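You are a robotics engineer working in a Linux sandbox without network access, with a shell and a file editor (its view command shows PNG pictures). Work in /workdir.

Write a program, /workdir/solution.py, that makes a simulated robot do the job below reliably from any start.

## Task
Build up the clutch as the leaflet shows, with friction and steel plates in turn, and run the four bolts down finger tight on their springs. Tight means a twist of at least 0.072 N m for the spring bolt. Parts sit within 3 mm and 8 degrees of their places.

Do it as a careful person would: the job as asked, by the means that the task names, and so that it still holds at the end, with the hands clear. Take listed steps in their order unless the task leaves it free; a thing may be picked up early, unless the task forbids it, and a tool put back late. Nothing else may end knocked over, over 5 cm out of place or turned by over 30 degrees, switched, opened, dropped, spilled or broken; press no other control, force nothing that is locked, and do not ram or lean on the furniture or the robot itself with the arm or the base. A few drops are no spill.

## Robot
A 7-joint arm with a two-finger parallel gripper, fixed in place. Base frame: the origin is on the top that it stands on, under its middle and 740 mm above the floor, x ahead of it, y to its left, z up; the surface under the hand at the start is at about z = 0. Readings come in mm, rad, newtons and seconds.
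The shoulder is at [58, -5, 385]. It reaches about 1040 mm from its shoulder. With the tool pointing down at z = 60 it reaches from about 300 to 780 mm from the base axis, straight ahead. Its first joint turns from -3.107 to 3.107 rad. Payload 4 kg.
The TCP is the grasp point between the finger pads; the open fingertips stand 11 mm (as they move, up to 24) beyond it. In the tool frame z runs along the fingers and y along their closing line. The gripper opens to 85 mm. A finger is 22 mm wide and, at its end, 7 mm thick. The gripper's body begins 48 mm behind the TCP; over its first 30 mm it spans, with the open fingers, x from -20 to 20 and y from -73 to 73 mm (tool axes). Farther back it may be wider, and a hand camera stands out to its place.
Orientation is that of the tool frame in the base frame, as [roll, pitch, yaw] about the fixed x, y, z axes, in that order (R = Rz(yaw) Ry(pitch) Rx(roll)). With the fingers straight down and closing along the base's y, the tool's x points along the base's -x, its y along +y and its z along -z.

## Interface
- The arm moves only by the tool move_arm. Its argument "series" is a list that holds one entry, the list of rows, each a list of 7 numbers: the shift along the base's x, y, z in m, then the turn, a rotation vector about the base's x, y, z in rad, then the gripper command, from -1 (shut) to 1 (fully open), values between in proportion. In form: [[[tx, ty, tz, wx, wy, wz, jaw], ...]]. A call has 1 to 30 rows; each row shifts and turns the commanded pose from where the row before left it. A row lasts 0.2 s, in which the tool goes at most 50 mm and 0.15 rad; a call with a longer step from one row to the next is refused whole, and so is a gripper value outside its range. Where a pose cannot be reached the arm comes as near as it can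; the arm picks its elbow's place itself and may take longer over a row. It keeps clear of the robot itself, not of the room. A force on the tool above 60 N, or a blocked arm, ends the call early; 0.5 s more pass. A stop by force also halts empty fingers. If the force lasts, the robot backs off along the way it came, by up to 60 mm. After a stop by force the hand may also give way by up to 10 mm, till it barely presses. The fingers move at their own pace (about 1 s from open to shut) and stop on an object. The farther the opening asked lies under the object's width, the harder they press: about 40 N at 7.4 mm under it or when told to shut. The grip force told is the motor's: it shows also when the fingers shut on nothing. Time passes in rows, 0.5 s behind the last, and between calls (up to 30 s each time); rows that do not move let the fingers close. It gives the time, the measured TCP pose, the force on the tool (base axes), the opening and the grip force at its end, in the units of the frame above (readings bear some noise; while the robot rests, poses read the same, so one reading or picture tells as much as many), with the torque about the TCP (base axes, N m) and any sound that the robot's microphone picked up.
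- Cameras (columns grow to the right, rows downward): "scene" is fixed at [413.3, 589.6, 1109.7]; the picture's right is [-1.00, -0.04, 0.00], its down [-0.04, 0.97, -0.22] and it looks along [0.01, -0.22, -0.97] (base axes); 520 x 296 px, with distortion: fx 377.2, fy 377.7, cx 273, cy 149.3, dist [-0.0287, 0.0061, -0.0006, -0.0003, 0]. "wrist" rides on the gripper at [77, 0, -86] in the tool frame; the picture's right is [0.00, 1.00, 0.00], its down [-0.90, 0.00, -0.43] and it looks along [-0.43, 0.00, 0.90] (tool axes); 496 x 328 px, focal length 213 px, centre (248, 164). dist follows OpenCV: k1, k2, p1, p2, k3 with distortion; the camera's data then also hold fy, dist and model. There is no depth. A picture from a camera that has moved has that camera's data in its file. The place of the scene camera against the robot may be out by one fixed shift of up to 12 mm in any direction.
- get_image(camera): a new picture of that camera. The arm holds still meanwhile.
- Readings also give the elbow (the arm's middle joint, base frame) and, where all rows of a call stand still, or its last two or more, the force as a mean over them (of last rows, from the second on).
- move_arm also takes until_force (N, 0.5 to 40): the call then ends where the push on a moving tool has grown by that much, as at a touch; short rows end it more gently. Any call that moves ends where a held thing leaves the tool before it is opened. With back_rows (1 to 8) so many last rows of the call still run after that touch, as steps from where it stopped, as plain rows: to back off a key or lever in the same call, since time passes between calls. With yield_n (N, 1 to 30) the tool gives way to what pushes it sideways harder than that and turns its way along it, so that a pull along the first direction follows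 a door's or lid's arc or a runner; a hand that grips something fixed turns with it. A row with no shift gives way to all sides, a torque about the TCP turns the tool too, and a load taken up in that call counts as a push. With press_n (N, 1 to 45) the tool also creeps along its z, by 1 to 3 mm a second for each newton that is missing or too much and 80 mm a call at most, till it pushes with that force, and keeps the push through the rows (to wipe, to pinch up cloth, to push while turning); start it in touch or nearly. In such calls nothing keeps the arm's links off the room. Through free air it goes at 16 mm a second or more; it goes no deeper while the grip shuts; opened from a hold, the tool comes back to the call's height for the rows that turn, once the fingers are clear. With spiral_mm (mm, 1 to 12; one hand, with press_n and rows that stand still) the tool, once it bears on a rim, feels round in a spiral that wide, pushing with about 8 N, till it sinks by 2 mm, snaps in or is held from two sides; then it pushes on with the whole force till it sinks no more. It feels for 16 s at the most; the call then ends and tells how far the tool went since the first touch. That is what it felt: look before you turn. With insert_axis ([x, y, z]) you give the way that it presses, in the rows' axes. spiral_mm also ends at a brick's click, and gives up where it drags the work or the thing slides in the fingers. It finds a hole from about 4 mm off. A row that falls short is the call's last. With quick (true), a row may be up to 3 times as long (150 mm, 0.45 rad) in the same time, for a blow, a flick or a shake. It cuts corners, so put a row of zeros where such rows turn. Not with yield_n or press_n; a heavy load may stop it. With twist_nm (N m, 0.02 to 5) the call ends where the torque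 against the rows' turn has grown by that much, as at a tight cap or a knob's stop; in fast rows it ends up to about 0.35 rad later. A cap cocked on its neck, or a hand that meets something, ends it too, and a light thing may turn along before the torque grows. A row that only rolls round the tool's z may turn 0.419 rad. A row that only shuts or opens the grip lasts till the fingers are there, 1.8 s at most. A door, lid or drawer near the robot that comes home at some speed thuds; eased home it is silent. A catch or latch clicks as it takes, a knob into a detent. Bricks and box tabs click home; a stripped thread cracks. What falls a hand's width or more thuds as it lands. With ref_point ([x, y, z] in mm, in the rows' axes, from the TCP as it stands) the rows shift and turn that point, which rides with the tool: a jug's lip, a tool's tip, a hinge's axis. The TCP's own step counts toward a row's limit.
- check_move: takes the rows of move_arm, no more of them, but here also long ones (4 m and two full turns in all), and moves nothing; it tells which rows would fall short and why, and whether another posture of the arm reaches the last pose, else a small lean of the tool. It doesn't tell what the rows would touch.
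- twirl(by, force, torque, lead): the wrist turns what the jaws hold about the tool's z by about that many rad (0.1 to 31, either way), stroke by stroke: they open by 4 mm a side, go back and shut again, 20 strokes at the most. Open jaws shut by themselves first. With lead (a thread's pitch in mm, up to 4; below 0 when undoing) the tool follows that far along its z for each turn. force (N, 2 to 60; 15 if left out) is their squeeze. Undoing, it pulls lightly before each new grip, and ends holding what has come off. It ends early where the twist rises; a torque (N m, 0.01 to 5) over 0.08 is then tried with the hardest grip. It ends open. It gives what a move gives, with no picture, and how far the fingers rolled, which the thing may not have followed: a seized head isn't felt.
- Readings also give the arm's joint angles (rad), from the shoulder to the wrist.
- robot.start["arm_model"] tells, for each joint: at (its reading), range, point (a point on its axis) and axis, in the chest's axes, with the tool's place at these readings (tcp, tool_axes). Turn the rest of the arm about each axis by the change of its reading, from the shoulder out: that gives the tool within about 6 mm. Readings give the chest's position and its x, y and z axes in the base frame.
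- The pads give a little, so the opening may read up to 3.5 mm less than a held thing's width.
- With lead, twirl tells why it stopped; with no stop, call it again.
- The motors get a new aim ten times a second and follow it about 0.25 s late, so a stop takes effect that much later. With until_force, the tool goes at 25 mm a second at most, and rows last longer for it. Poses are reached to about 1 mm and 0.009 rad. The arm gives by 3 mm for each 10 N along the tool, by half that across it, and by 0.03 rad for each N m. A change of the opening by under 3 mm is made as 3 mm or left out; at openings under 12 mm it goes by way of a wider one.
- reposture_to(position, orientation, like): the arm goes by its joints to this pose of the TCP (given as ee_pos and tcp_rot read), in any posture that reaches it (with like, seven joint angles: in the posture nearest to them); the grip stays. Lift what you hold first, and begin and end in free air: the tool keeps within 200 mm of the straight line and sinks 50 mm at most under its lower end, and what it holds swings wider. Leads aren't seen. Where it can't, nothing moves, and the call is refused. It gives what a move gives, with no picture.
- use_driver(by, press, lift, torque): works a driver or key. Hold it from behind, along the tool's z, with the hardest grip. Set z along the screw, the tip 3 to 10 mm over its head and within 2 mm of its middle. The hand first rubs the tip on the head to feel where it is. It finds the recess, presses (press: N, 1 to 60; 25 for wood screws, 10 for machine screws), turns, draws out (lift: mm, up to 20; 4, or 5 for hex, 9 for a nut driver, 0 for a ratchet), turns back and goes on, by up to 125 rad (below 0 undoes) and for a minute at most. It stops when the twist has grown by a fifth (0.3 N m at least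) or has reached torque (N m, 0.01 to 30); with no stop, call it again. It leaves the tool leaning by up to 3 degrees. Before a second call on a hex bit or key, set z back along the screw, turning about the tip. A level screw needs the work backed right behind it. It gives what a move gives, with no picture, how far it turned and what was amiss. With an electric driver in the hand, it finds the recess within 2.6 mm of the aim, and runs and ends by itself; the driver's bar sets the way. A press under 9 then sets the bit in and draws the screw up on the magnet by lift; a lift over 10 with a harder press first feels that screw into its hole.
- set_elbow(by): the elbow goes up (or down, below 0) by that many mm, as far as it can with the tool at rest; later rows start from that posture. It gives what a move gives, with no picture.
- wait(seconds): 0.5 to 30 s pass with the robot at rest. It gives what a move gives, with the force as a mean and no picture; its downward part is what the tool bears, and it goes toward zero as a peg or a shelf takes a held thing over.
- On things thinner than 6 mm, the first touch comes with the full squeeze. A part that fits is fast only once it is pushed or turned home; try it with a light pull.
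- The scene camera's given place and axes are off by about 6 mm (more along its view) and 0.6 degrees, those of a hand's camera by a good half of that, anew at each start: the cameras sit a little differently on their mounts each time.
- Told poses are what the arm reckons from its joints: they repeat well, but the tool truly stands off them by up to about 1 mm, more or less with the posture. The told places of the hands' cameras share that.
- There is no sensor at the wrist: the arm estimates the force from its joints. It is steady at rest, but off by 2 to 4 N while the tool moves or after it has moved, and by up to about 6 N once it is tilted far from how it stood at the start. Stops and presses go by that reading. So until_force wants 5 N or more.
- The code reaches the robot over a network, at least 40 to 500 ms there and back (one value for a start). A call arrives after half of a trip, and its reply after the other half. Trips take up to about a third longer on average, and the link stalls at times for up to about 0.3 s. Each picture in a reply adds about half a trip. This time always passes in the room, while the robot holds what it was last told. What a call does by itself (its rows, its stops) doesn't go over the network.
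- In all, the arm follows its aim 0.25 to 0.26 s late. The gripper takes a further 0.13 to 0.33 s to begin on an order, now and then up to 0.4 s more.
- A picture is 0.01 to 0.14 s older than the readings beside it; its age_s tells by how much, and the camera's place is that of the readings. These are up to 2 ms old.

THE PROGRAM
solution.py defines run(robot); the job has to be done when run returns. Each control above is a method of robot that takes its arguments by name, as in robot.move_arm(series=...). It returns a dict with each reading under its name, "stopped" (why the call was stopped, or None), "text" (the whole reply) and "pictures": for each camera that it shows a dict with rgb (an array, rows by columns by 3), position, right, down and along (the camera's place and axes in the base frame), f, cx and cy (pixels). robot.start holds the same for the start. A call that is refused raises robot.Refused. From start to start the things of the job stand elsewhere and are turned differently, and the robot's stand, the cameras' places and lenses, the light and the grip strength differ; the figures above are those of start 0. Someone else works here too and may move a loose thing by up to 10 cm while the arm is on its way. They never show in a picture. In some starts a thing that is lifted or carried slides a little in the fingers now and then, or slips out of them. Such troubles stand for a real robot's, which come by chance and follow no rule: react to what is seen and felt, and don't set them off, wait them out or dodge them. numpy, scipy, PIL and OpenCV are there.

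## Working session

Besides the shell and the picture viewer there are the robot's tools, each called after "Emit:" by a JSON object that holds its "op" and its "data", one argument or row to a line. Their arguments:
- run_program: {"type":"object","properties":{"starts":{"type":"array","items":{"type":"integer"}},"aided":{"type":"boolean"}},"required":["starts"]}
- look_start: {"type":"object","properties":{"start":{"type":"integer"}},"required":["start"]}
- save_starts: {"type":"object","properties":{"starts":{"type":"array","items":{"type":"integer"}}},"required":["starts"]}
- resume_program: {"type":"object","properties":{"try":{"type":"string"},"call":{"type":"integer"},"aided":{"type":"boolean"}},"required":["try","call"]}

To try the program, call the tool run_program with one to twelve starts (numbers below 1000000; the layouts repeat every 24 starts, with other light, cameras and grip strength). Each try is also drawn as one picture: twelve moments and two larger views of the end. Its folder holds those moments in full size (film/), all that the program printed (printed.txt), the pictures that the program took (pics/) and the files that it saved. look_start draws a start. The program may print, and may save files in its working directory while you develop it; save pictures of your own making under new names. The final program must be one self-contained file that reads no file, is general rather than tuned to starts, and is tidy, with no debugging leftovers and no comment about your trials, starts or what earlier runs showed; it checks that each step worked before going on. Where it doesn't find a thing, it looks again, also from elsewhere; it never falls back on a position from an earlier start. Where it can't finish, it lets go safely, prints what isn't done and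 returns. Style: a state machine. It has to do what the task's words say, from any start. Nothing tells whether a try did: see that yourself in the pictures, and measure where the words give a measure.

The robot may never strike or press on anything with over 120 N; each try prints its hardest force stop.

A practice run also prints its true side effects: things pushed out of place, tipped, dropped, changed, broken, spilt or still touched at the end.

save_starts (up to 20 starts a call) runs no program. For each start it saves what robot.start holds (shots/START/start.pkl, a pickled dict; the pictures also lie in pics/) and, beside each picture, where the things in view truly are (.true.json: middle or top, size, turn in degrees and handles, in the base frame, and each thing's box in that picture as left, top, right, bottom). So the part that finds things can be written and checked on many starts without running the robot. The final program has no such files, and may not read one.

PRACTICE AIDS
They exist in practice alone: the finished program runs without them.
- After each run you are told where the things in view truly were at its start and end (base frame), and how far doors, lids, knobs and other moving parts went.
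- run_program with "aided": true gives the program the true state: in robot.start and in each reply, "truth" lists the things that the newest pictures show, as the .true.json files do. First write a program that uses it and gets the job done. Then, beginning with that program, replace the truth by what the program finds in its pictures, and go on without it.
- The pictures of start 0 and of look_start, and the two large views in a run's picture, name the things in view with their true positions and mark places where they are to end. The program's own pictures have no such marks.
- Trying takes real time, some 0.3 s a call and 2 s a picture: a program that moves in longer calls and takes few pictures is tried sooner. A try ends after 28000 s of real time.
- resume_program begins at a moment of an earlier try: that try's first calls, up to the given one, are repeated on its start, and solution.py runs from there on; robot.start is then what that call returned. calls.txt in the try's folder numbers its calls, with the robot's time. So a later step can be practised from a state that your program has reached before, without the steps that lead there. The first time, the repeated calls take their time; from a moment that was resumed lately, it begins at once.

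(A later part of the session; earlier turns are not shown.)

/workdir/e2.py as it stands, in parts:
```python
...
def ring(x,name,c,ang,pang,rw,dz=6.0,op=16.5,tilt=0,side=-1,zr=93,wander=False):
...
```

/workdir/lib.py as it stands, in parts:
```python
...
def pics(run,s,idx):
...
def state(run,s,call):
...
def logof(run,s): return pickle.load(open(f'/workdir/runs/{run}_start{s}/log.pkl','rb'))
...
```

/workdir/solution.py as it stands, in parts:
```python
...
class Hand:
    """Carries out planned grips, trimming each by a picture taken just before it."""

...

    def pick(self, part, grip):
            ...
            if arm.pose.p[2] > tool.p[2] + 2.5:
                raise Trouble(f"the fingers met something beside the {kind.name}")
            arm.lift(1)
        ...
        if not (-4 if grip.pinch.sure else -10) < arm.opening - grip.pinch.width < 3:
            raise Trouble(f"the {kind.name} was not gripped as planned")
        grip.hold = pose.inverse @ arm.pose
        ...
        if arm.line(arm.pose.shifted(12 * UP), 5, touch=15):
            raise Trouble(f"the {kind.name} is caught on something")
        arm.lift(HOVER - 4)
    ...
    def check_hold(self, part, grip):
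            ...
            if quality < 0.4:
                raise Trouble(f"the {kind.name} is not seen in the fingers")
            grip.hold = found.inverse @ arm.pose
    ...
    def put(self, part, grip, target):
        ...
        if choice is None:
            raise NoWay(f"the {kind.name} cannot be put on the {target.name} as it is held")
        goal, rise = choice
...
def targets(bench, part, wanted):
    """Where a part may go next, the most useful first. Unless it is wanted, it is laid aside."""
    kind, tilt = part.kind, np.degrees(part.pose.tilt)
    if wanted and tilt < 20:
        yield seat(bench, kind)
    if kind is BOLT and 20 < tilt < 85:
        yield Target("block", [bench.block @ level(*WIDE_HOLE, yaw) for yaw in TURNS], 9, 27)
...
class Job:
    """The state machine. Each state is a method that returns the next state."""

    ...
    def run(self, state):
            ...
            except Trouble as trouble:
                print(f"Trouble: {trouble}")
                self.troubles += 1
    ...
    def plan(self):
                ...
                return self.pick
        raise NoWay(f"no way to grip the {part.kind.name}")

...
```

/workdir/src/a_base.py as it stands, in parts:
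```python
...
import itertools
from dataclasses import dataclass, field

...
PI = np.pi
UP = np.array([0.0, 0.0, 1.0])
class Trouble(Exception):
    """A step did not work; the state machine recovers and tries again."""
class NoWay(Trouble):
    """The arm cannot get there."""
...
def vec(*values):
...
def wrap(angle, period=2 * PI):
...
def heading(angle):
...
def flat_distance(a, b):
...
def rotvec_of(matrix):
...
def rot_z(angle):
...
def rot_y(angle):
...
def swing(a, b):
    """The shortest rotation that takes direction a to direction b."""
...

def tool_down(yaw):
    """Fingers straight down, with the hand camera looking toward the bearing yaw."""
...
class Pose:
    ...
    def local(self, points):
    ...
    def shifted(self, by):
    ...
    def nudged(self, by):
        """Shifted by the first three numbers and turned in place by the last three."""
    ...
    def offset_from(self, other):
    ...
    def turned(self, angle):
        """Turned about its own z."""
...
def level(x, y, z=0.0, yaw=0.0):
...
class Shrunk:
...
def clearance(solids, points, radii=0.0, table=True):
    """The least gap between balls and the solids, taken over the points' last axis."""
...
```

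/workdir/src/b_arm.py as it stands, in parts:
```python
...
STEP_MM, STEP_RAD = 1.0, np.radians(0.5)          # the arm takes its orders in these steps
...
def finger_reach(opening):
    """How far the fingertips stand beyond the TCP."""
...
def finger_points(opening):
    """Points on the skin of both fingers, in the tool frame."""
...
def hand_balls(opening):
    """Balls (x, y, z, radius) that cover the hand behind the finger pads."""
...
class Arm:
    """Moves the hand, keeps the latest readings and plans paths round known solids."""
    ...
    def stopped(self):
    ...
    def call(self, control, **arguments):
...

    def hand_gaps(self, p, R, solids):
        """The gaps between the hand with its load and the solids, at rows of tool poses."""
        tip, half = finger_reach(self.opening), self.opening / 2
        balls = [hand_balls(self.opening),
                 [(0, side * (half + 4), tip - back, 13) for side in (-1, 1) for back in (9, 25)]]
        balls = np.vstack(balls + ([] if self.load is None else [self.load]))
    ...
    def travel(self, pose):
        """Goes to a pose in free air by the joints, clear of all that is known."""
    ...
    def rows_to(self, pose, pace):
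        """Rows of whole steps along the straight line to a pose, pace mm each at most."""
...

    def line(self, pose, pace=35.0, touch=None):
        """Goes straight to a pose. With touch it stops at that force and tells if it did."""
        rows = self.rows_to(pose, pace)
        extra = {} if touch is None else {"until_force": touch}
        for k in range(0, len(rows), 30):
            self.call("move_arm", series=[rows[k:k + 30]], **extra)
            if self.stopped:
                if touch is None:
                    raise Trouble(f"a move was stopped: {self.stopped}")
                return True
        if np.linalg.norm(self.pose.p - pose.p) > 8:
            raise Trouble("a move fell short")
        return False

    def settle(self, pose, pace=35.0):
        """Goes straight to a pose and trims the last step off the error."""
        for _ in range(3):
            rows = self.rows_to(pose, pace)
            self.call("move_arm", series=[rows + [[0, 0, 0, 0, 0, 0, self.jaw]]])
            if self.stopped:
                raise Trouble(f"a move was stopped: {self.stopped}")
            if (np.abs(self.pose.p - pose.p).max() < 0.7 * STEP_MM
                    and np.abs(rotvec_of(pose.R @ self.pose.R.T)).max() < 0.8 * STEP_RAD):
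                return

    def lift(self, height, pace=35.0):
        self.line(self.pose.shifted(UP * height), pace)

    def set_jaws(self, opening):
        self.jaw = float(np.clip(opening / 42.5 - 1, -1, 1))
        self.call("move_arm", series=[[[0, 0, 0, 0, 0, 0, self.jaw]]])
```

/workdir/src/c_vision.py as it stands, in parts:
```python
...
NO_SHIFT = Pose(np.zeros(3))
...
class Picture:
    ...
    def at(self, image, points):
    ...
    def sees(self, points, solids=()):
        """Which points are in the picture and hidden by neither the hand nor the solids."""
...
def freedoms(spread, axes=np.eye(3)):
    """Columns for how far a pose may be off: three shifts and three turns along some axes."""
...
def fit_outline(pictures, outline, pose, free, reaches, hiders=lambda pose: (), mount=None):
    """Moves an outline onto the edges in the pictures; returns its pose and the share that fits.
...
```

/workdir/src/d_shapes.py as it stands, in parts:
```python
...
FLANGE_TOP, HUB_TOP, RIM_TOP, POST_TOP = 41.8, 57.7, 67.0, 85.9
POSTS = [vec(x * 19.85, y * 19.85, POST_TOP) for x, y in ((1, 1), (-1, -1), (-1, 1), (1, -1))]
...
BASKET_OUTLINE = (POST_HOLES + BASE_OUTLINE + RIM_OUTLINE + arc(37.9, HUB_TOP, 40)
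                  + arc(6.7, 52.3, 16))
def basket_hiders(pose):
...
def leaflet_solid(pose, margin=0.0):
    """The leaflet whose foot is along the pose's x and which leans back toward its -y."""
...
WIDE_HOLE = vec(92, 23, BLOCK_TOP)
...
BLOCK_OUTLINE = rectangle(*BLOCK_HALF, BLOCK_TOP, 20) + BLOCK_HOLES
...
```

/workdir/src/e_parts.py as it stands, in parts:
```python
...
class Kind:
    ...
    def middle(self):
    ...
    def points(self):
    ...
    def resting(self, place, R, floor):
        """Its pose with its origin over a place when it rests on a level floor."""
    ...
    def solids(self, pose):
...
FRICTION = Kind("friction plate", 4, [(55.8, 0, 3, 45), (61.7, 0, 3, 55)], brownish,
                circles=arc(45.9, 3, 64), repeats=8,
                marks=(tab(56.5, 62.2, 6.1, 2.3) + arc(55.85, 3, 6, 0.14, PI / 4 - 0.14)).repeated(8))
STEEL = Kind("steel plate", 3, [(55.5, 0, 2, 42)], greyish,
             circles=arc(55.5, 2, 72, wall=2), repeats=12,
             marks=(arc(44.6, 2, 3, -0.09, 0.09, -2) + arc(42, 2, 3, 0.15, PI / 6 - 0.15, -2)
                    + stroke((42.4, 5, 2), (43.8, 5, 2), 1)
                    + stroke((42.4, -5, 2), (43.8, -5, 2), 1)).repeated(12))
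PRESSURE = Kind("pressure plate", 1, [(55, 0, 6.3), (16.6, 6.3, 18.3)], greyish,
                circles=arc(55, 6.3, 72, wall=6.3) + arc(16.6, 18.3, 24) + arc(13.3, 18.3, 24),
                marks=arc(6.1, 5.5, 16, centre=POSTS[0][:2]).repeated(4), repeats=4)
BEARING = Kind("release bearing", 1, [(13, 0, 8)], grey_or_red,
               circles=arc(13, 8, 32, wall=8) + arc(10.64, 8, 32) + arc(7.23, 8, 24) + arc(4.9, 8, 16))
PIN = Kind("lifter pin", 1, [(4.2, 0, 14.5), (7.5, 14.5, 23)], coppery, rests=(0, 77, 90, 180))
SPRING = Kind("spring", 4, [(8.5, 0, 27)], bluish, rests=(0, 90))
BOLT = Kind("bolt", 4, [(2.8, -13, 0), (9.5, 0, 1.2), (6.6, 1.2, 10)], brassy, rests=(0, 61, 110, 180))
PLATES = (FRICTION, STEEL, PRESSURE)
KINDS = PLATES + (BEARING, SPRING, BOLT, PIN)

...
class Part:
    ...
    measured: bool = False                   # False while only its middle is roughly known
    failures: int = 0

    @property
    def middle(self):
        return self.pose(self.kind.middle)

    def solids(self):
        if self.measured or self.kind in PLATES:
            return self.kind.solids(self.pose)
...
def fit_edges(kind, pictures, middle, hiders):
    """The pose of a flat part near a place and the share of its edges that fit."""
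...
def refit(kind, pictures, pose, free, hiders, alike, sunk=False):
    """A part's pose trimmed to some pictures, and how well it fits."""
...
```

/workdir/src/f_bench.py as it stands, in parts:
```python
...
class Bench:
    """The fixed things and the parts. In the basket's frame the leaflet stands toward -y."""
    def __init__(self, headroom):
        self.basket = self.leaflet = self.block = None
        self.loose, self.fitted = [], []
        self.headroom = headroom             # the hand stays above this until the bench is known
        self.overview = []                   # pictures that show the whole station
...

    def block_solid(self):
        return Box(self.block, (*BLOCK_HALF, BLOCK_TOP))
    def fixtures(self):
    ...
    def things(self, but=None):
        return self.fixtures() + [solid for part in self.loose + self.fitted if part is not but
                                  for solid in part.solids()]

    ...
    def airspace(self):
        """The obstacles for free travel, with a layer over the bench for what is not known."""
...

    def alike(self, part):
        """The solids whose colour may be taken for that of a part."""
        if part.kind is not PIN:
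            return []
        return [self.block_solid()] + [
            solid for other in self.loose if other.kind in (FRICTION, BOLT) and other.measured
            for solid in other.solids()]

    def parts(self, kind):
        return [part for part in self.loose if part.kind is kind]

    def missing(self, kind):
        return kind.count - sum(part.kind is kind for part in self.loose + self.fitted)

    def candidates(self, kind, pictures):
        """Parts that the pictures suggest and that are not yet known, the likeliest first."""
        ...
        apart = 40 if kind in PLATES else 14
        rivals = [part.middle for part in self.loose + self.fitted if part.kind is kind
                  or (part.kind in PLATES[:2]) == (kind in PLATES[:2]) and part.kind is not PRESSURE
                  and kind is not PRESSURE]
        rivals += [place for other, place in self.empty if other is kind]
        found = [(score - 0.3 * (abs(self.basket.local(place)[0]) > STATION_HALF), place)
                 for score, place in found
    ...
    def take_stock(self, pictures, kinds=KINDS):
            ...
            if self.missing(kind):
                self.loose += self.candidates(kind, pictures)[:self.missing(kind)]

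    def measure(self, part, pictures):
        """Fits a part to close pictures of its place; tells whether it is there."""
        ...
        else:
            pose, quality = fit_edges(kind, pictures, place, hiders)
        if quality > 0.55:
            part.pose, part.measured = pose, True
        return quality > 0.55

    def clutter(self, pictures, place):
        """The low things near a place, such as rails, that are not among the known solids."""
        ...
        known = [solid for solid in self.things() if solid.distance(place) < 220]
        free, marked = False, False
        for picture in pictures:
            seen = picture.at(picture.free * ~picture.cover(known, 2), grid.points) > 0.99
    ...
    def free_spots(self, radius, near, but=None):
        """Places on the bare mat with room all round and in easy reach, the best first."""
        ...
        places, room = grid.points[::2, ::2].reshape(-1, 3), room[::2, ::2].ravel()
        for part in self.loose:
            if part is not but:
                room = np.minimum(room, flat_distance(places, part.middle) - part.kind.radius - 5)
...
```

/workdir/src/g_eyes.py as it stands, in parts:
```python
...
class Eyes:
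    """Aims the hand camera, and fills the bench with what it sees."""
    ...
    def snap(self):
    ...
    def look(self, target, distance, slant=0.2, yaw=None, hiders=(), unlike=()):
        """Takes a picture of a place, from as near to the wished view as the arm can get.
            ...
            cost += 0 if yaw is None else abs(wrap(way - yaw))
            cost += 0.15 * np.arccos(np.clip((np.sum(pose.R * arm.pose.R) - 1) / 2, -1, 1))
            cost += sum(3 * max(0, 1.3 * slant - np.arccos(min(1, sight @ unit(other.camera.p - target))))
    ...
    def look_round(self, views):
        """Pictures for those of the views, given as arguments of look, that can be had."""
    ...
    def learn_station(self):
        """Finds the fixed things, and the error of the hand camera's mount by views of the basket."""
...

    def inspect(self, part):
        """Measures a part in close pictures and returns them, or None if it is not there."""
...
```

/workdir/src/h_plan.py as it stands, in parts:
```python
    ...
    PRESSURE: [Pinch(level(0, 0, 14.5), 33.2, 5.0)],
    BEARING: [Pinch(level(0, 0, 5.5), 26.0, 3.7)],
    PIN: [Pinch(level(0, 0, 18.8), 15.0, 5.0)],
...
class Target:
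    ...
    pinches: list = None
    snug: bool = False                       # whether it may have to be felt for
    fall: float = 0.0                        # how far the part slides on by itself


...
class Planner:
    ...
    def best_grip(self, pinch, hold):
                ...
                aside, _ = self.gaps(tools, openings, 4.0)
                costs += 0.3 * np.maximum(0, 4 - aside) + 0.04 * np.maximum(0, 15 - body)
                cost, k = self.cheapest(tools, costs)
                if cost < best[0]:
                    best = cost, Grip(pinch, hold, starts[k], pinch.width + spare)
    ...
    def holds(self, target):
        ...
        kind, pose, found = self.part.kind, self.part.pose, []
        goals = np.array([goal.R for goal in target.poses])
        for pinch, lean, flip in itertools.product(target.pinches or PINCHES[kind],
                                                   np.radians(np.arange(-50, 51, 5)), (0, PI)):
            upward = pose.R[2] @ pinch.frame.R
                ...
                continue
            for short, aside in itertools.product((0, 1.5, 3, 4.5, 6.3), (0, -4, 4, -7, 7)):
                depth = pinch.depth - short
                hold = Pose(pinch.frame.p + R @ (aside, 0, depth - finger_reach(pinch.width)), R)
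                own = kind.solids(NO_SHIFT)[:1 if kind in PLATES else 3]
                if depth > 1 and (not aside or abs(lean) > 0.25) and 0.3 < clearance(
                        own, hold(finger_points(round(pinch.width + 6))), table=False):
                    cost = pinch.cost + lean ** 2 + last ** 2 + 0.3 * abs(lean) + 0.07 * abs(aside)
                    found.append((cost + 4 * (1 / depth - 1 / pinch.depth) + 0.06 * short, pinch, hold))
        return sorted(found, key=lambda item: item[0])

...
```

```bash
cd /workdir && python - <<'E'
import re
s=open('src/e_parts.py').read()
s=s.replace("""PLATES = (FRICTION, STEEL, PRESSURE)
""","""RINGS = (FRICTION, STEEL)
PLATES = RINGS + (PRESSURE,)
""")
s=s.replace("""    failures: int = 0

""","""    failures: int = 0
    shunned: list = field(default_factory=list)      # turns of the tool whose grips have failed

""")
s+='''def ring_colour(kind, pictures, pose, hiders):
    """How much of the visible face of a ring at a pose is of the ring's colour."""
    face = pose(np.vstack([radius * heading(np.arange(60) * PI / 30) for radius in (48, 52)]) + 2 * kind.middle)
    shares = np.concatenate([picture.at(kind.colour(picture), face)[picture.sees(face, hiders)]
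                             for picture in pictures])
    return float(shares.sum() / max(len(shares), 10))


'''
open('src/e_parts.py','w').write(s)
s=open('src/f_bench.py').read()
s=s.replace("""        if part.kind is not PIN:
            return []
        return [self.block_solid()] + [
            solid for other in self.loose if other.kind in (FRICTION, BOLT) and other.measured
            for solid in other.solids()]
""","""        if part.kind is not PIN:
            return []
        others = [other for other in self.loose if other.kind is FRICTION] + [
            other for other in self.loose + self.fitted if other.kind is BOLT]
        return [self.block_solid()] + [solid for other in others if other.measured for solid in other.solids()]
""")
s=s.replace("""        rivals = [part.middle for part in self.loose + self.fitted if part.kind is kind
                  or (part.kind in PLATES[:2]) == (kind in PLATES[:2]) and part.kind is not PRESSURE
                  and kind is not PRESSURE]
""","""        rivals = [part.middle for part in self.loose + self.fitted if part.kind is kind
                  or part.kind not in PLATES and kind not in PLATES]
        if kind in RINGS:
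            rivals += [self.basket.p] + [part.middle for part in self.loose if part.kind in RINGS]
""")
s=s.replace("""    def clutter(self, pictures, place):""",'''    def find_on_seat(self, part, pictures):
        """The pose of a part on or above the seat that it was put on, or None if it is not there."""
        kind = part.kind
        hiders = basket_hiders(self.basket) + [Shrunk(solid, 0.7) for other in self.fitted
                                               if other is not part and other.kind not in RINGS
                                               for solid in other.solids()]
        fits = [refit(kind, pictures, part.pose.shifted(rise * UP), freedoms((2, 2, 3, 0.05, 0.05, 0.03)),
                      hiders, self.alike(part), kind in (PIN, BOLT)) for rise in (0, 4, 9, 15, 24)]
        pose, quality = max(fits, key=lambda fit: fit[1])
        if kind in RINGS:
            quality = min(quality, ring_colour(kind, pictures, pose, hiders))
        note("seat", kind.name, max(fit[1] for fit in fits), quality, pose.offset_from(part.pose))
        return pose if quality > 0.45 else None

    def clutter(self, pictures, place):''')
open('src/f_bench.py','w').write(s)
E
cat > t17.py <<'E'
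exec(open('lib.py').read())
Z=[41.8,44.8,46.4,49.4,51,53.9,55.4,58.2,72.3,67.3]+[63.4]*4+[96]*4
OUT=[]
def note(*a): OUT.append('%.2f %.2f (%.1f %.1f %.0f)'%(a[2],a[3],np.hypot(*a[4][:2]),a[4][2],np.degrees(np.hypot(*a[4][3:5]))))
for s in (0,16):
    L=logof('015',s); idx=[i for i,l in enumerate(L) if isinstance(l['tag'],tuple) and l['tag'][0]=='check']; prev=None
    for k in range(0,len(idx),2):
        P=pics('015',s,idx[k:k+2]); n=P[0].log['tag'][2]; B=state('015',s,P[1].log['call']+(1 if n<14 else 30)); B.fitted=B.fitted[:n+1]
        if len(B.fitted)<=n: continue
        for j,f in enumerate(B.fitted): f.pose.p[2]=Z[j]
        part=B.fitted[-1]; OUT.clear()
        B.find_on_seat(part,P)
        if prev: B.find_on_seat(part,prev)
        print(s,n,part.kind.name[:6],*OUT,sep='   '); prev=P
E
python t17.py
```

```text
0   0   fricti   0.65 0.65 (0.5 1.0 1)
0   1   steel    0.65 0.65 (1.0 0.0 0)   0.50 0.30 (0.9 -0.7 1)
0   2   fricti   0.60 0.60 (0.5 1.0 0)   0.46 0.00 (0.7 -3.0 1)
0   3   steel    0.62 0.62 (0.7 -0.2 0)   0.57 0.16 (0.3 -0.2 1)
0   4   fricti   0.57 0.57 (0.5 0.5 0)   0.45 0.00 (1.0 -3.1 0)
0   5   steel    0.69 0.69 (0.9 0.0 1)   0.57 0.11 (0.5 -0.8 1)
0   6   fricti   0.70 0.70 (0.6 0.6 0)   0.46 0.00 (0.9 -3.8 0)
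0   7   pressu   0.82 0.82 (0.5 -0.9 0)   0.48 0.48 (0.6 -4.0 0)
0   8   releas   0.74 0.74 (1.0 -0.5 0)   0.38 0.38 (0.7 0.2 1)
0   9   lifter   0.84 0.84 (0.9 -0.6 3)   0.00 0.00 (2.7 -3.9 4)
0   10   spring   0.70 0.70 (0.1 -0.8 1)   0.00 0.00 (3.4 -7.1 8)
0   11   spring   0.65 0.65 (0.2 -0.5 1)   0.00 0.00 (8.5 -9.7 21)
0   12   spring   0.68 0.68 (0.2 -0.1 2)   0.00 0.00 (6.9 -7.6 20)
0   13   spring   0.70 0.70 (0.2 -0.2 1)   0.00 0.00 (2.8 -7.3 8)
0   14   bolt   0.93 0.93 (0.4 0.7 0)   0.00 0.00 (1.5 19.9 25)
0   15   bolt   0.93 0.93 (0.6 0.9 1)   0.00 0.00 (2.5 -4.8 21)
0   16   bolt   0.92 0.92 (0.4 1.4 3)   0.00 0.00 (1.1 -4.4 4)
0   17   bolt   0.93 0.93 (0.4 0.8 0)   0.00 0.00 (3.0 -6.3 15)
16   0   fricti   0.61 0.61 (0.3 0.9 0)
16   1   steel    0.73 0.73 (0.8 0.4 1)   0.63 0.34 (0.3 -1.0 0)
16   2   fricti   0.66 0.66 (0.1 0.8 1)   0.53 0.00 (0.1 -2.4 1)
16   3   steel    0.69 0.69 (0.3 0.1 1)   0.61 0.25 (0.6 -0.7 1)
16   4   fricti   0.64 0.64 (0.2 1.1 0)   0.47 0.00 (0.2 -3.3 1)
16   5   steel    0.67 0.67 (1.0 0.1 0)   0.59 0.17 (0.5 0.4 1)
16   6   fricti   0.72 0.72 (0.5 0.6 0)   0.48 0.00 (0.4 -3.0 0)
16   7   pressu   0.80 0.80 (0.3 -0.2 0)   0.39 0.39 (0.7 -3.2 2)
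16   8   releas   0.83 0.83 (0.3 -0.6 0)   0.34 0.34 (0.6 -1.1 0)
16   9   lifter   0.85 0.85 (0.3 -0.3 1)   0.00 0.00 (2.4 -4.0 3)
16   10   spring   0.61 0.61 (0.8 -1.1 3)   0.00 0.00 (4.9 -6.5 16)
16   11   spring   0.66 0.66 (0.6 0.5 1)   0.00 0.00 (3.2 -7.1 10)
16   12   spring   0.68 0.68 (0.6 0.5 2)   0.00 0.00 (6.5 -8.2 20)
16   13   spring   0.70 0.70 (0.4 -0.2 1)   0.00 0.00 (3.3 -7.6 10)
```

```bash
cd /workdir && cp -r src src_015 && python - <<'E'
def sub(f,a,b,n=1):
    s=open(f).read(); assert s.count(a)>=1,(f,a); s=s.replace(a,b) if n==0 else s.replace(a,b,n); open(f,'w').write(s)
# ---- base
sub('src/a_base.py','from dataclasses import dataclass, field','from dataclasses import dataclass, field, replace')
sub('src/a_base.py','''def tool_down(yaw):''','''def angle_between(a, b):
    """The angle of the rotation that takes one orientation to the other."""
    return float(np.arccos(np.clip((np.sum(a * b) - 1) / 2, -1, 1)))


def tool_down(yaw):''')
# ---- arm
f='src/b_arm.py'
sub(f,'''    def hand_gaps(self, p, R, solids):
        """The gaps between the hand with its load and the solids, at rows of tool poses."""
        tip, half = finger_reach(self.opening), self.opening / 2
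        balls = [hand_balls(self.opening),
''','''    def hand_gaps(self, p, R, solids, opening=None):
        """The gaps between the hand with its load and the solids, at rows of tool poses."""
        opening = self.opening if opening is None else opening
        tip, half = finger_reach(opening), opening / 2
        balls = [hand_balls(opening),
''')
s=open(f).read(); i=s.index('    def line(self'); 
s=s[:i]+'''    def line(self, pose, pace=35.0, touch=None):
        """Goes straight to a pose. With touch it stops at that force and tells if it did."""
        extra = {} if touch is None else {"until_force": touch}
        for _ in range(3):
            rows = self.rows_to(pose, pace)
            self.call("move_arm", series=[rows[:30]], **extra)
            if self.stopped and touch is None:
                raise Trouble(f"a move was stopped: {self.stopped}")
            if self.stopped or np.linalg.norm(self.pose.p - pose.p) < 8:
                return bool(self.stopped)
        raise Trouble("a move fell short")

    def settle(self, pose, pace=35.0):
        """Goes straight to a pose and trims the last step off the error."""
        for _ in range(3):
            self.call("move_arm", series=[self.rows_to(pose, pace) + self.still(1)])
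            if self.stopped:
                raise Trouble(f"a move was stopped: {self.stopped}")
            if (np.abs(self.pose.p - pose.p).max() < 0.7 * STEP_MM
                    and np.abs(rotvec_of(pose.R @ self.pose.R.T)).max() < 0.8 * STEP_RAD):
                return
        if np.linalg.norm(self.pose.p - pose.p) > 4:
            raise Trouble("a move fell short")

    def lower(self, pose, force):
        """Goes down to a pose, or till a touch is felt twice at one height; returns how far short."""
        short = np.inf
        while self.line(pose, 5, touch=force):
            before, short = short, self.pose.p[2] - pose.p[2]
            if short < 1.5 or before - short < 1.5:
                break
        return self.pose.p[2] - pose.p[2]

    def lift(self, height):
        self.line(self.pose.shifted(UP * height))

    def still(self, count):
        return [[0, 0, 0, 0, 0, 0, self.jaw]] * count

    def set_jaws(self, opening):
        self.jaw = float(np.clip(opening / 42.5 - 1, -1, 1))
        self.call("move_arm", series=[self.still(1)])

    def open_wide(self):
        """Opens the jaws fully, first rising as far as that needs."""
        if self.opening < 80:
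            places = self.pose.p + np.outer(np.arange(0, 120, 10), UP)
            gaps = self.hand_gaps(places, np.array([self.pose.R] * len(places)), self.solids(), 85.0)
            if gaps[0] <= 0:
                self.line(Pose(places[(gaps > 0).argmax()], self.pose.R))
            self.set_jaws(85)


'''
open(f,'w').write(s)
# ---- parts
f='src/e_parts.py'
sub(f,'''    failures: int = 0
    shunned''','''    fitted: bool = False
    tight: bool = False
    failures: int = 0
    shunned''')
# ---- bench
f='src/f_bench.py'
sub(f,'''        self.loose, self.fitted = [], []
''','''        self.parts = []
''')
sub(f,'''    def block_solid(self):''','''    def loose(self, *kinds):
        return [part for part in self.parts if part.kind in (kinds or KINDS) and not part.fitted]

    def fitted(self, *kinds):
        return [part for part in self.parts if part.kind in (kinds or KINDS) and part.fitted]

    def missing(self, kind):
        return kind.count - sum(part.kind is kind for part in self.parts)

    def block_solid(self):''')
sub(f,'''        return self.fixtures() + [solid for part in self.loose + self.fitted if part is not but
                                  for solid in part.solids()]''','''        return self.fixtures() + [solid for part in self.parts if part is not but for solid in part.solids()]''')
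sub(f,'''        others = [other for other in self.loose if other.kind is FRICTION] + [
            other for other in self.loose + self.fitted if other.kind is BOLT]
''','''        others = self.loose(FRICTION, BOLT) + self.fitted(BOLT)
''')
sub(f,'''    def parts(self, kind):
        return [part for part in self.loose if part.kind is kind]

    def missing(self, kind):
        return kind.count - sum(part.kind is kind for part in self.loose + self.fitted)

''','')
sub(f,'for part in self.loose + self.fitted if part.kind is kind\n','for part in self.parts if part.kind is kind\n')
sub(f,'[part.middle for part in self.loose if part.kind in RINGS]','[part.middle for part in self.loose(*RINGS)]')
sub(f,'self.loose += self.candidates','self.parts += self.candidates')
sub(f,'''        hiders = basket_hiders(self.basket) + [Shrunk(solid, 0.7) for other in self.fitted
                                               if other is not part and other.kind not in RINGS
                                               for solid in other.solids()]
        fits''','''        hiders = self.clutch_hiders(part)
        fits''')
sub(f,'''    def alike(self, part):''','''    def clutch_hiders(self, but):
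        """What stands up from the basket and may hide its edges or a part in it."""
        return basket_hiders(self.basket) + [Shrunk(solid, 0.7) for part in self.fitted()
                                             if part is not but and part.kind not in RINGS
                                             for solid in part.solids()]

    def alike(self, part):''')
sub(f,'''        if kind in RINGS:
            quality = min(quality, ring_colour(kind, pictures, pose, hiders))
        note("seat", kind.name, max(fit[1] for fit in fits), quality, pose.offset_from(part.pose))
        return pose if quality > 0.45 else None
''','''        note("seat", kind.name, quality, ring_colour(kind, pictures, pose, hiders) if kind in RINGS else 0, pose.offset_from(part.pose))
        if kind in RINGS:
            return pose if quality > 0.4 and ring_colour(kind, pictures, pose, hiders) > 0.55 else None
        return pose if quality > (0.55 if kind is PRESSURE else 0.48) else None
''')
sub(f,'''        free, marked = False, False
''','''        free = marked = np.zeros(grid.points.shape[:2], bool)
''')
sub(f,'''        for part in self.loose:
            if part is not but:''','''        for part in self.loose():
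            if part is not but:''')
sub(f,'''            pose, quality = fit_edges(kind, pictures, place, hiders)
        if quality > 0.55:''','''            pose, quality = fit_edges(kind, pictures, place, hiders)
            if pose.p[2] < 2 and pose.tilt < 0.035:
                pose = level(*pose.p[:2], 0, pose.yaw)
        note("measure", kind.name, len(pictures), quality, self.basket.local(pose(kind.middle)), np.degrees(pose.tilt))
        if quality > 0.55:''')
# ---- eyes
f='src/g_eyes.py'
sub(f,'0.15 * np.arccos(np.clip((np.sum(pose.R * arm.pose.R) - 1) / 2, -1, 1))','0.15 * angle_between(pose.R, arm.pose.R)')
s=open(f).read(); i=s.index('    def inspect(self')
s=s[:i]+'''    def look_about(self, place):
        """Pictures from three sides of the bench round a place."""
        pictures = []
        for _ in range(3):
            pictures += self.look_round([(place, 270, 0.4, None, self.bench.fixtures()[1:], pictures)])
        return pictures

    def inspect(self, part, yaw=None):
        """Measures a part in close pictures and returns them, or None if it is not there."""
        bench, pictures = self.bench, []
        distance, slant = (215, 0.35) if part.kind in PLATES else (165, 0.62)
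        for count in (0, 2, 3, 2):
            hiders = bench.hiders(part.middle, part)
            blocking = [solid for solid in hiders if solid.distance(part.middle + 30 * UP) < 60]
            pictures.append(self.look(part.middle + 4 * UP, distance, slant, None if pictures else yaw,
                                      blocking, pictures))
            if count and bench.measure(part, pictures[-count:]):
                return pictures
        return None

    def verify(self, part):
        """The pose of a part on or above its seat, or None. In doubt it takes a second look."""
        pictures, leaflet = [], [leaflet_solid(self.bench.leaflet)]
        for _ in range(2):
            for _ in range(2):
                pictures.append(self.look(part.middle, 170, 0.5, None, leaflet, pictures))
            pose = self.bench.find_on_seat(part, pictures[-2:])
            if part.sits_at(pose):
                break
        return pose

    def drift(self, picture, name, held):
        """How far the basket or the block seems shifted as the arm stands now."""
        bench = self.bench
        if name not in ("basket", "block"):
            return NO_SHIFT
        pose, outline = (bench.basket, BASKET_OUTLINE) if name == "basket" else (bench.block, BLOCK_OUTLINE)
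        hiders = bench.clutch_hiders(held) + held.kind.solids(held.pose)
        found, share = fit_outline([picture], outline, pose, freedoms((2, 2, 2, 0, 0, 0.01)), (3, 2, 1.5, 1.5),
                                   lambda _: hiders)
        note("drift", share, found.offset_from(pose))
        return found @ pose.inverse if share > 0.45 else NO_SHIFT


'''
open(f,'w').write(s)
sub('src/e_parts.py','''    def solids(self):
        if self.measured or''','''    def sits_at(self, pose):
        """Whether a pose found for it is the one that it should have. A bolt's height is free."""
        return (pose is not None and flat_distance(pose(self.kind.middle), self.middle) < 3
                and pose.tilt < (0.06 if self.kind in PLATES else 0.14)
                and (self.kind is BOLT or -3 < pose.p[2] - self.pose.p[2] < 2.4))

    def solids(self):
        if self.measured or''')
# ---- planner
f='src/h_plan.py'
sub(f,'Pinch(level(0, 0, 5.5), 26.0, 3.7)','Pinch(level(0, 0, 6.0), 26.0, 3.0)')
sub(f,'''    snug: bool = False                       # whether it may have to be felt for
''','''    snug: bool = False                       # whether it may have to be felt for
    press: float = 0.0                       # how far the hand aims beyond it, to be sure of a touch
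''')
sub(f,'''                costs += 0.3 * np.maximum(0, 4 - aside) + 0.04 * np.maximum(0, 15 - body)
''','''                costs += 0.3 * np.maximum(0, 4 - aside) + 0.04 * np.maximum(0, 15 - body)
                costs += [sum(angle_between(tool.R, R) < 0.5 for R in self.part.shunned) for tool in tools]
''')
sub(f,'''            for short, aside in itertools.product((0, 1.5, 3, 4.5, 6.3), (0, -4, 4, -7, 7)):
                depth = pinch.depth - short
                hold = Pose(pinch.frame.p + R @ (aside, 0, depth - finger_reach(pinch.width)), R)
                own = kind.solids(NO_SHIFT)[:1 if kind in PLATES else 3]
                if depth > 1 and (not aside or abs(lean) > 0.25) and 0.3 < clearance(
                        own, hold(finger_points(round(pinch.width + 6))), table=False):
                    cost = pinch.cost + lean ** 2 + last ** 2 + 0.3 * abs(lean) + 0.07 * abs(aside)
                    found.append((cost + 4 * (1 / depth - 1 / pinch.depth) + 0.06 * short, pinch, hold))
''','''            depths = [*np.arange(pinch.depth, 1, -1.5)] + [pinch.frame.p[2] - 0.6] * (kind in RINGS)
            asides = (0, -4, 4, -7, 7) if abs(lean) > 0.25 and kind not in PLATES else (0,)
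            for depth, aside in itertools.product(depths, asides):
                hold = Pose(pinch.frame.p + R @ (aside, 0, depth - finger_reach(pinch.width)), R)
                if clearance(own, hold(finger_points(round(pinch.width + 6))), table=False) > 0.3:
                    cost = pinch.cost + lean ** 2 + last ** 2 + 0.3 * abs(lean) + 0.07 * abs(aside)
                    cost += 4 * (1 / depth - 1 / pinch.depth) + 0.06 * (pinch.depth - depth)
                    found.append((cost, pinch, hold))
''')
sub(f,'''        goals = np.array([goal.R for goal in target.poses])
''','''        goals = np.array([goal.R for goal in target.poses])
        own = kind.solids(NO_SHIFT)[:1 if kind in PLATES else 3]
''')
E
cat > src/i_hand.py <<'E'
# ---------------------------------------------------------------------------------------------
# Taking parts, putting them down and turning the bolts
# ---------------------------------------------------------------------------------------------

BOLT_SEAT, THREAD_PITCH = 90.0, 1.0
TWIST = 0.15                                 # N m: finger tight, with a margin over the 0.072 asked for


class Hand:
    """Carries out planned grips, trimming each by a picture taken just before it."""

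    def __init__(self, arm, eyes, bench):
        self.arm, self.eyes, self.bench = arm, eyes, bench

    def reach(self, part, grip):
        """Brings the open fingers round a part; returns the part's pose."""
        arm, bench, kind = self.arm, self.bench, part.kind
        part.shunned.append(grip.start.R @ grip.hold.R)
        arm.set_jaws(grip.gape)
        arm.travel((grip.start @ grip.hold).shifted(HOVER * UP))
        lying = 0.3 < grip.start.tilt < 2.8
        free = freedoms((4, 4, 2, 0.02, 0.02, 0.04) if kind in PLATES else (4, 4, 0, 0, 0, 0.15 * lying))
        pose, quality = refit(kind, [self.eyes.snap()], grip.start, free, bench.hiders(part.middle, part),
                              bench.alike(part), kind is BOLT and grip.start.tilt < 0.1)
        note("hover", kind.name, quality, pose.offset_from(grip.start))
        if quality < 0.45 or flat_distance(pose.p, grip.start.p) > 7:
            raise Trouble(f"the {kind.name} is not seen where it was")
        tool = pose @ grip.hold
        arm.settle(tool.shifted(24 * UP))
        on_floor = kind in RINGS and grip.hold(finger_points(20))[:, 2].min() > 0
        beyond = 4 * on_floor
        short = arm.lower(tool.shifted(-beyond * UP), 7) - beyond
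        if short > 2.5:
            raise Trouble(f"the fingers met something beside the {kind.name}")
        if arm.stopped and not on_floor:
            arm.lift(1)
        return pose

    def pick(self, part, grip):
        arm, kind = self.arm, part.kind
        part.measured = False
        pose = self.reach(part, grip)
        arm.set_jaws(0)
        note("grip", arm.opening, grip.pinch.width, arm.pose.offset_from(pose @ grip.hold))
        if not (-4 if grip.pinch.sure else -10) < arm.opening - grip.pinch.width < 3 or arm.opening < 3:
            raise Trouble(f"the {kind.name} was not gripped as planned")
        grip.hold = pose.inverse @ arm.pose
        grip.hold.p += grip.hold.R[:, 1] * ((grip.pinch.frame.p - grip.hold.p) @ grip.hold.R[:, 1])
        self.take_load(part, grip)
        if arm.line(arm.pose.shifted(12 * UP), 5, touch=18):
            self.let_go(grip.gape)
            raise Trouble(f"the {kind.name} is caught on something")
        arm.lift(HOVER - 4)
        self.check_hold(part, grip, self.eyes.snap())
        part.shunned.pop()

    def take_load(self, part, grip):
        kind = part.kind
        balls = (np.c_[(kind.radius - 7) * heading(TURNS), np.full(24, 9.0)] if kind in PLATES
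                 else np.array([[*kind.middle, 16]]))
        self.arm.load = np.c_[grip.hold.local(balls[:, :3]), balls[:, 3]]
        part.pose = self.arm.pose @ grip.hold.inverse

    def check_hold(self, part, grip, picture):
        """Finds how the part sits in the fingers; tells whether it was seen there."""
        tool, kind = self.arm.pose, part.kind
        pose = tool @ grip.hold.inverse

        def fit(start, spread, handicap):
            found, quality = refit(kind, [picture], start, freedoms(spread, tool.R), [], self.bench.alike(part))
            return quality - handicap, found

        if kind in PLATES:
            fits = [fit(pose, (4, 2, 4, 0.06, 0.1, 0.06), 0)]
            pinch = Pose(pose(grip.pinch.frame.p), tool.R)
            for x, z, pitch in itertools.product((0, -5, 5), (0, 4), (0, -0.15, 0.15, -0.3, 0.3)):
                if max(quality for quality, _ in fits) < 0.6:
                    slid = pinch @ Pose(vec(x, 0, z), rot_y(pitch)) @ pinch.inverse @ pose
                    fits.append(fit(slid, (4, 2, 4, 0.06, 0.1, 0.06), 0.05))
        else:
            fits = [fit(pose, (3, 0.5, 0.3, 0, 0, 0), 0), fit(pose, (3, 0.5, 2, 0, 0.15, 0), 0.05)]
        quality, found = max(fits, key=lambda item: item[0])
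        note("hold", kind.name, len(fits), fits[0][0], quality, found.offset_from(pose).reshape(2, 3) @ tool.R, self.arm.opening)
        if grip.pinch.sure and quality > 0.4:
            grip.hold = found.inverse @ tool
        self.take_load(part, grip)
        return quality > 0.4

    def put(self, part, grip, target):
        """Carries the held part to a target, lowers it there and lets it go."""
        arm, kind = self.arm, part.kind
        target = replace(target, drop=target.drop + 2.5, lean=target.lean + 0.2)
        planner = Planner(arm, self.bench, part)
        _, choice = planner.best_goal(grip.pinch, grip.hold, target)
        if choice is None:
            raise NoWay(f"the {kind.name} cannot be put on the {target.name} as it is held")
        goal, rise = choice
        lowest = min(goal(kind.points())[:, 2].min(), (goal @ grip.hold)(finger_points(20))[:, 2].min())
        clear = max(target.top - lowest, rise)
        arm.travel((goal @ grip.hold).shifted((clear + 16) * UP))
        if target.name != "mat":
            picture = self.eyes.snap()
            if not self.check_hold(part, grip, picture):
                raise Trouble(f"the {kind.name} is not seen in the fingers")
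            rise = planner.rises(grip.pinch, grip.hold, [goal], target.drop)[0]
            if rise > target.drop:
                raise Trouble(f"the {kind.name} has slid in the fingers")
            goal = self.eyes.drift(picture, target.name, part) @ goal
        tool = (goal @ grip.hold).shifted(rise * UP)
        arm.settle(tool.shifted((clear - rise + 4) * UP))
        part.pose = goal.shifted(-target.fall * UP)
        self.insert(part, tool, target)
        self.let_go(grip.pinch.width + LET_GO)
        self.rise_over(target.top)

    def insert(self, part, tool, target):
        """Lowers the hand to a pose, feeling for the way in if the part meets a rim."""
        arm = self.arm
        short = arm.lower(tool.shifted(-target.press * UP), 6)
        note("down", bool(arm.stopped), arm.pose.offset_from(tool), arm.force)
        if target.snug and short > 1.5:
            arm.call("move_arm", series=[arm.still(2)], press_n=9, spiral_mm=4, insert_axis=[0, 0, -1])
            note("spiral", arm.pose.offset_from(tool), arm.force, arm.stopped[:150])
        if target.name != "mat" and arm.pose.p[2] > tool.p[2] + 4:
            raise Trouble(f"the {part.kind.name} did not go in")
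        if part.kind is BOLT and target.name == "basket" and not self.thread_holds():
            raise Trouble("the bolt's thread has not caught")

    def thread_holds(self):
        """Gives the held bolt a first turn and tries it with a light pull."""
        arm = self.arm
        start = arm.pose
        arm.line(start.turned(0.6), touch=15)
        arm.line(arm.pose.shifted(9 * UP), 3, touch=14)
        note("pull", arm.pose.offset_from(start), arm.force, arm.stopped[:60])
        return arm.pose.p[2] < start.p[2] + 3

    def let_go(self, opening):
        self.arm.load = None
        self.arm.set_jaws(opening)

    def rise_over(self, top):
        """Lifts the hand straight up till the fingertips are well over a height."""
        arm = self.arm
        arm.lift(max(top + 20 - arm.pose(finger_points(round(arm.opening)))[:, 2].min(), 20))

    def ease(self, ring, seat):
        """Presses lightly on a ring that has stuck above its seat, and works it into line."""
        arm = self.arm
        tools = [Pose(ring.middle + finger_reach(85) * UP, tool_down(yaw)) for yaw in TURNS]
        _, best = Planner(arm, self.bench, ring).cheapest(tools, np.zeros(len(tools)))
        if best is None:
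            raise NoWay(f"the {ring.kind.name} is out of reach")
        arm.open_wide()
        arm.travel(tools[best].shifted((POST_TOP + 10 - ring.middle[2]) * UP))
        arm.settle(tools[best].shifted(12 * UP))
        arm.lower(tools[best].shifted(-4 * UP), 6)
        turn = wrap(seat.yaw - ring.pose.yaw, 2 * PI / ring.kind.repeats)
        rows = arm.rows_to(arm.pose.nudged(np.r_[(seat.p - ring.pose.p)[:2], 0, 0, 0, turn]), 1)
        rows += [[0, 0, 0, 0, 0, side * np.radians(1.5), 1.0] for side in [1] * 3 + [-1] * 6 + [1] * 3]
        arm.call("move_arm", series=[rows], press_n=5)
        note("ease", np.degrees(turn), arm.pose.offset_from(tools[best]), arm.force, arm.stopped[:100])
        self.rise_over(POST_TOP)

    def run_down(self, bolt):
        """Turns a bolt down by its head; tells whether the twist has risen to tight."""
        arm = self.arm
        hold = Pose((3.5 + finger_reach(HEAD_PINCH.width)) * UP, tool_down(0))
        _, grip = Planner(arm, self.bench, bolt).best_grip(HEAD_PINCH, hold)
        if grip is None:
            raise NoWay("no way to turn a bolt")
        height, stops = self.reach(bolt, grip).p[2], 0
        bolt.shunned.pop()
        for _ in range(10):
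            reading = arm.call("twirl", by=8, force=15, torque=TWIST, lead=THREAD_PITCH)
            arm.jaw = arm.opening / 42.5 - 1
            note("twirl", reading["fingers rolled"], arm.pose((0, 0, 20)) - bolt.pose.p, np.degrees(lean_of(arm.pose.R)), arm.opening, arm.stopped[:100])
            height = max(height - THREAD_PITCH * abs(reading["fingers rolled"]) / (2 * PI), BOLT_SEAT)
            stops = stops + 1 if "torque asked" in arm.stopped else 0
            head = arm.pose((0, 0, hold.p[2] - 6))
            arm.line(Pose(vec(*head[:2], height + hold.p[2]), swing(arm.pose.axis, -UP) @ arm.pose.R), 4, touch=12)
            if stops == 2:
                break
        self.rise_over(bolt.pose.p[2] + 10)
        bolt.pose = level(*bolt.pose.p[:2], height)
        return stops == 2


E
cat > src/j_job.py <<'E'
# ---------------------------------------------------------------------------------------------
# The job
# ---------------------------------------------------------------------------------------------

STEPS = [FRICTION, STEEL] * 3 + [FRICTION, PRESSURE, BEARING, PIN] + [SPRING] * 4 + [BOLT] * 4
PLATE_PAIR, PLATE_SEAT, BEARING_SEAT, PIN_SEAT, SPRING_SEAT = 4.55, 58.2, 72.4, 67.3, 63.4
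SPRING_TOP, THREAD_START = 90.3, 96.5
PATIENCE = 40                                # picks and troubles that one step may take


def seat(bench, kind):
    """The target in the clutch for the next part of a kind. The posts are filled crosswise."""
    def poses(z, count, place=(0, 0)):
        return [bench.basket @ level(*place[:2], z, 2 * PI * k / count) for k in range(count)]

    done = len(bench.fitted(kind))
    if kind in RINGS:
        height = FLANGE_TOP + PLATE_PAIR * done + 3 * (kind is STEEL)
        return Target("basket", poses(RIM_TOP + 5, kind.repeats), 12, POST_TOP, fall=RIM_TOP + 5 - height)
    if kind is PRESSURE:
        return Target("basket", poses(PLATE_SEAT, 4), 8, POST_TOP, 0.5, snug=True)
    if kind is BEARING:
        return Target("basket", poses(BEARING_SEAT, 8), 3.5, POST_TOP, 0.3, snug=True, press=4)
    if kind is PIN:
        return Target("basket", poses(PIN_SEAT, 8), 6, POST_TOP, 0.3, snug=True)
    if kind is SPRING:
        return Target("basket", poses(SPRING_SEAT, 24, POSTS[done]), 10, SPRING_TOP, 0.4, snug=True)
    return Target("basket", poses(THREAD_START, 24, POSTS[done]), 2, THREAD_START + 4, 0.02, [HEAD_PINCH],
                  snug=True, press=4)


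def mat_target(bench, part, tilts, drop=10):
    """The target for laying a part on a free spot of the mat at one of some tilts."""
    spots = bench.free_spots(part.kind.radius + 25, bench.basket((0, 270, 0)), part)[:2]
    turns = [rot_z(yaw) @ tilt for yaw in TURNS[::2] for tilt in tilts]
    return Target("mat", [part.kind.resting(spot, R, 0.5) for spot in spots for R in turns], drop, 24)


def targets(bench, part, wanted):
    """Where a part may go next, the most useful first.

    One that cannot be fitted as it lies is turned up by stages: on the mat, and a bolt at last
    in the block's wide hole. One that is not wanted yet is laid aside.
    """
    kind, tilt = part.kind, np.degrees(part.pose.tilt)
    if wanted and tilt < (40 if kind in PLATES else 20):
        yield seat(bench, kind)
    if kind is BOLT and tilt < 85:
        yield Target("block", [bench.block @ level(*WIDE_HOLE, yaw) for yaw in TURNS], 9, 27, snug=True)
    for rest in {BOLT: (61, 110), PIN: (0, 90)}.get(kind, (0,)):
        if rest < tilt - 20 or kind.circles is not None:
            sides = (-1, 1) if rest else (1,)
            yield mat_target(bench, part, [rot_y(np.radians(side * rest)) for side in sides])
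    if kind.circles is None:
        yield replace(mat_target(bench, part, [part.pose.R]), pinches=rough_pinches(part))


def fallbacks(bench, part, grip, target):
    """Where a held part may go after a trouble: the target again, then back or onto the mat."""
    yield from (target, target)
    back = Target("mat", [grip.start.shifted(UP)], 25, grip.start.p[2] + 24, PI / 2)
    if part.kind in RINGS:
        yield back
    yield mat_target(bench, part, [grip.start.R], 25)
    yield back


class Job:
    """The state machine. Each state is a method that returns the next state."""

    def __init__(self, robot):
        self.bench = Bench(min(265, robot.start["ee_pos"][2] - 40))
        self.arm = Arm(robot, self.bench.airspace)
        self.eyes = Eyes(self.arm, self.bench)
        self.hand = Hand(self.arm, self.eyes, self.bench)
        self.part = self.grip = self.target = self.fallbacks = None
        self.pictures = []                   # close pictures of the part that is being worked on
        self.hints = {}                      # for a kind, where a missing part was last known
        self.effort = 0                      # picks and troubles since the last part was fitted

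    @property
    def steps_left(self):
        left = list(STEPS)
        for part in self.bench.fitted():
            left.remove(part.kind)
        return left

    def run(self, state):
        while state is not None:
            try:
                state = state()
            except Dropped as trouble:
                print(f"Trouble: {trouble}")
                state = self.dropped
            except (Trouble, ArithmeticError, ValueError, cv2.error) as trouble:
                print(f"Trouble: {trouble}")
                self.effort += 1
                state = self.recover
            if state is not None and self.effort > PATIENCE:
                state = self.give_up

    def learn(self):
        """Finds the station and takes stock of the parts."""
        self.eyes.learn_station()
        return self.choose

    def choose(self):
        """Picks the part to work on: the next that is wanted, or a plate that lies on it."""
        bench, self.grip = self.bench, None
        for self.part in bench.fitted(BOLT):
            if not self.part.tight:
                return self.check
        if not self.steps_left:
            return self.finish
        for plate in bench.loose(PRESSURE):
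            hidden = [kind for kind in RINGS if bench.missing(kind)]
            covers = any(flat_distance(ring.middle, plate.middle) < 118 for ring in bench.loose(*RINGS))
            if 6 < plate.pose.p[2] < 40 and (covers or hidden) and self.steps_left[0] in RINGS:
                self.hints.update((kind, plate.middle) for kind in hidden)
                self.part = plate
                return self.inspect
        parts = bench.loose(self.steps_left[0])
        if not parts:
            return self.search
        self.part = min(parts, key=self.bother)
        return self.inspect

    def bother(self, part):
        """A rank for parts of a kind: the one that is in the way goes first, one that fails last."""
        in_the_way = (flat_distance(part.middle, self.bench.block(WIDE_HOLE)) < 12
                      or flat_distance(part.middle, self.bench.basket.p) < 60)
        return (not in_the_way, part.failures // 3, min(part.pose.tilt, 1.5) * (part.kind is BOLT) // 0.5
                if part.moved else 9, flat_distance(part.middle, self.arm.pose.p))

    def search(self):
        """Looks for a missing part: round its last place, else over the whole station."""
        bench, eyes, kind = self.bench, self.eyes, self.steps_left[0]
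        self.part = None
        self.arm.open_wide()
        if kind in self.hints:
            bench.take_stock(eyes.look_about(self.hints.pop(kind) * [1, 1, 0]), [kind])
            return self.choose
        radius, turn = ((300, 0.0), (210, 0.3), (420, -0.2))[self.effort // 3 % 3]
        pictures = eyes.survey(radius, turn) + eyes.look_about(bench.basket.p)
        bench.overview = pictures if radius == 300 else bench.overview
        bench.take_stock(pictures, [kind])
        if bench.loose(kind):
            return self.choose
        bench.empty.clear()
        self.effort += 2
        self.target = seat(bench, kind)
        self.part = Part(kind, self.target.poses[0].shifted(-self.target.fall * UP))
        bench.parts.append(self.part)
        return self.check

    def inspect(self):
        """Measures the part in close pictures."""
        part = self.part
        self.arm.open_wide()
        self.pictures = self.eyes.inspect(part, 2.1 * self.effort if part.failures else None)
        if self.pictures is not None:
            return self.plan
        self.bench.parts.remove(part)
        self.bench.empty.append((part.kind, part.middle))
        self.hints[part.kind] = part.middle
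        raise Trouble(f"the {part.kind.name} is not where it was thought to be")

    def plan(self):
        """Finds a target for the part and a grip that suits it."""
        bench, part = self.bench, self.part
        planner = Planner(self.arm, bench, part, [bench.clutter(self.pictures, part.middle)])
        for self.target in targets(bench, part, part.kind is self.steps_left[0]):
            self.grip = planner.plan(self.target) if self.target.poses else None
            if self.grip is not None:
                self.fallbacks = fallbacks(bench, part, self.grip, self.target)
                return self.pick
        raise NoWay(f"no way to grip the {part.kind.name}")

    def pick(self):
        self.effort += 1
        self.part.moved = True
        self.hand.pick(self.part, self.grip)
        return self.put

    def put(self):
        self.hand.put(self.part, self.grip, self.target)
        return self.check if self.target.name == "basket" else self.choose

    def check(self):
        """Looks whether the part sits on its seat."""
        part, self.grip = self.part, None
        self.arm.open_wide()
        pose, was_fitted = self.eyes.verify(part), part.fitted
        part.fitted = part.measured = part.sits_at(pose)
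        if part.fitted:
            if not was_fitted:
                self.effort = 0
                self.bench.empty.clear()
            if part.kind is not BOLT:
                return self.choose
            part.tight &= pose.p[2] < BOLT_SEAT + 3
            part.pose = level(*part.pose.p[:2], max(pose.p[2], BOLT_SEAT))
            return self.choose if part.tight else self.tighten
        self.effort += 1
        part.failures += 1
        if pose is None:
            return self.inspect
        part.pose, part.measured, self.pictures = pose, True, []
        centred = flat_distance(pose.p, self.bench.basket.p) < 8
        return self.ease if part.kind in RINGS and centred and part.failures % 4 else self.plan

    def ease(self):
        """Works a ring that has stuck on the basket down onto its seat."""
        target = seat(self.bench, self.part.kind)
        self.hand.ease(self.part, target.poses[0])
        self.part.pose = target.poses[0].shifted(-target.fall * UP)
        return self.check

    def tighten(self):
        self.effort += 2
        self.part.tight = self.hand.run_down(self.part)
        return self.check

    def dropped(self):
        """Takes the part that has slipped out to lie under the hand."""
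        part, hand = self.part, self.arm.pose
        place = (hand @ self.grip.hold.inverse)(part.kind.middle)
        self.effort += 1
        if self.target.name == "basket" and flat_distance(place, self.bench.basket.p) < 45:
            part.pose = self.target.poses[0].shifted(-self.target.fall * UP)
            self.hand.let_go(self.grip.gape)
            self.hand.rise_over(self.target.top)
            return self.check
        part.pose = replace(part.pose, p=part.pose.p + vec(*place[:2], 12) - part.middle)
        return self.recover

    def recover(self):
        """Gets the hand clear after a trouble. A held part goes to the next of its fallbacks."""
        arm, part = self.arm, self.part
        if self.bench.block is None:
            return self.learn
        if part is not None:
            part.failures += 1
        if arm.load is None and self.grip is not None and arm.opening < self.grip.gape - 3:
            arm.set_jaws(self.grip.gape)
        if arm.hand_gaps(arm.pose.p[None], arm.pose.R[None], self.bench.airspace())[0] < 15:
            arm.lift(40)
        if arm.load is None:
            return self.choose
        self.target = next(self.fallbacks, None)
        if self.target is not None:
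            return self.put
        self.set_down()
        return self.choose

    def set_down(self):
        """Lowers the held part onto whatever is under it and lets it go."""
        arm, part = self.arm, self.part
        arm.lower(arm.pose.shifted(-arm.pose.p[2] * UP), 6)
        part.pose = arm.pose @ self.grip.hold.inverse
        self.hand.let_go(self.grip.pinch.width + LET_GO)
        arm.lift(50)

    def finish(self):
        """Checks that the turning has left the pin in its place, and draws the hand back."""
        bench = self.bench
        for self.part in bench.fitted(PIN):
            if not self.part.sits_at(self.eyes.verify(self.part)):
                return self.check
        self.eyes.look_round([(bench.basket.p, 400, 0.1)])
        print("The clutch is built up and its four bolts are finger tight.")
        return None

    def give_up(self):
        """Lets go safely and says what is not done."""
        try:
            if self.arm.load is not None:
                self.set_down()
            self.arm.lift(40)
        except Trouble as trouble:
            print(f"Trouble: {trouble}")
        left = [f"fit a {kind.name}" for kind in self.steps_left]
        left += ["tighten a bolt"] * (BOLT.count - sum(bolt.tight for bolt in self.bench.fitted(BOLT)))
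        print("Not done: " + ", ".join(left or ["the last check"]))
        return None


def run(robot):
    job = Job(robot)
    job.run(job.learn)
E
```

```text
(no output)
```

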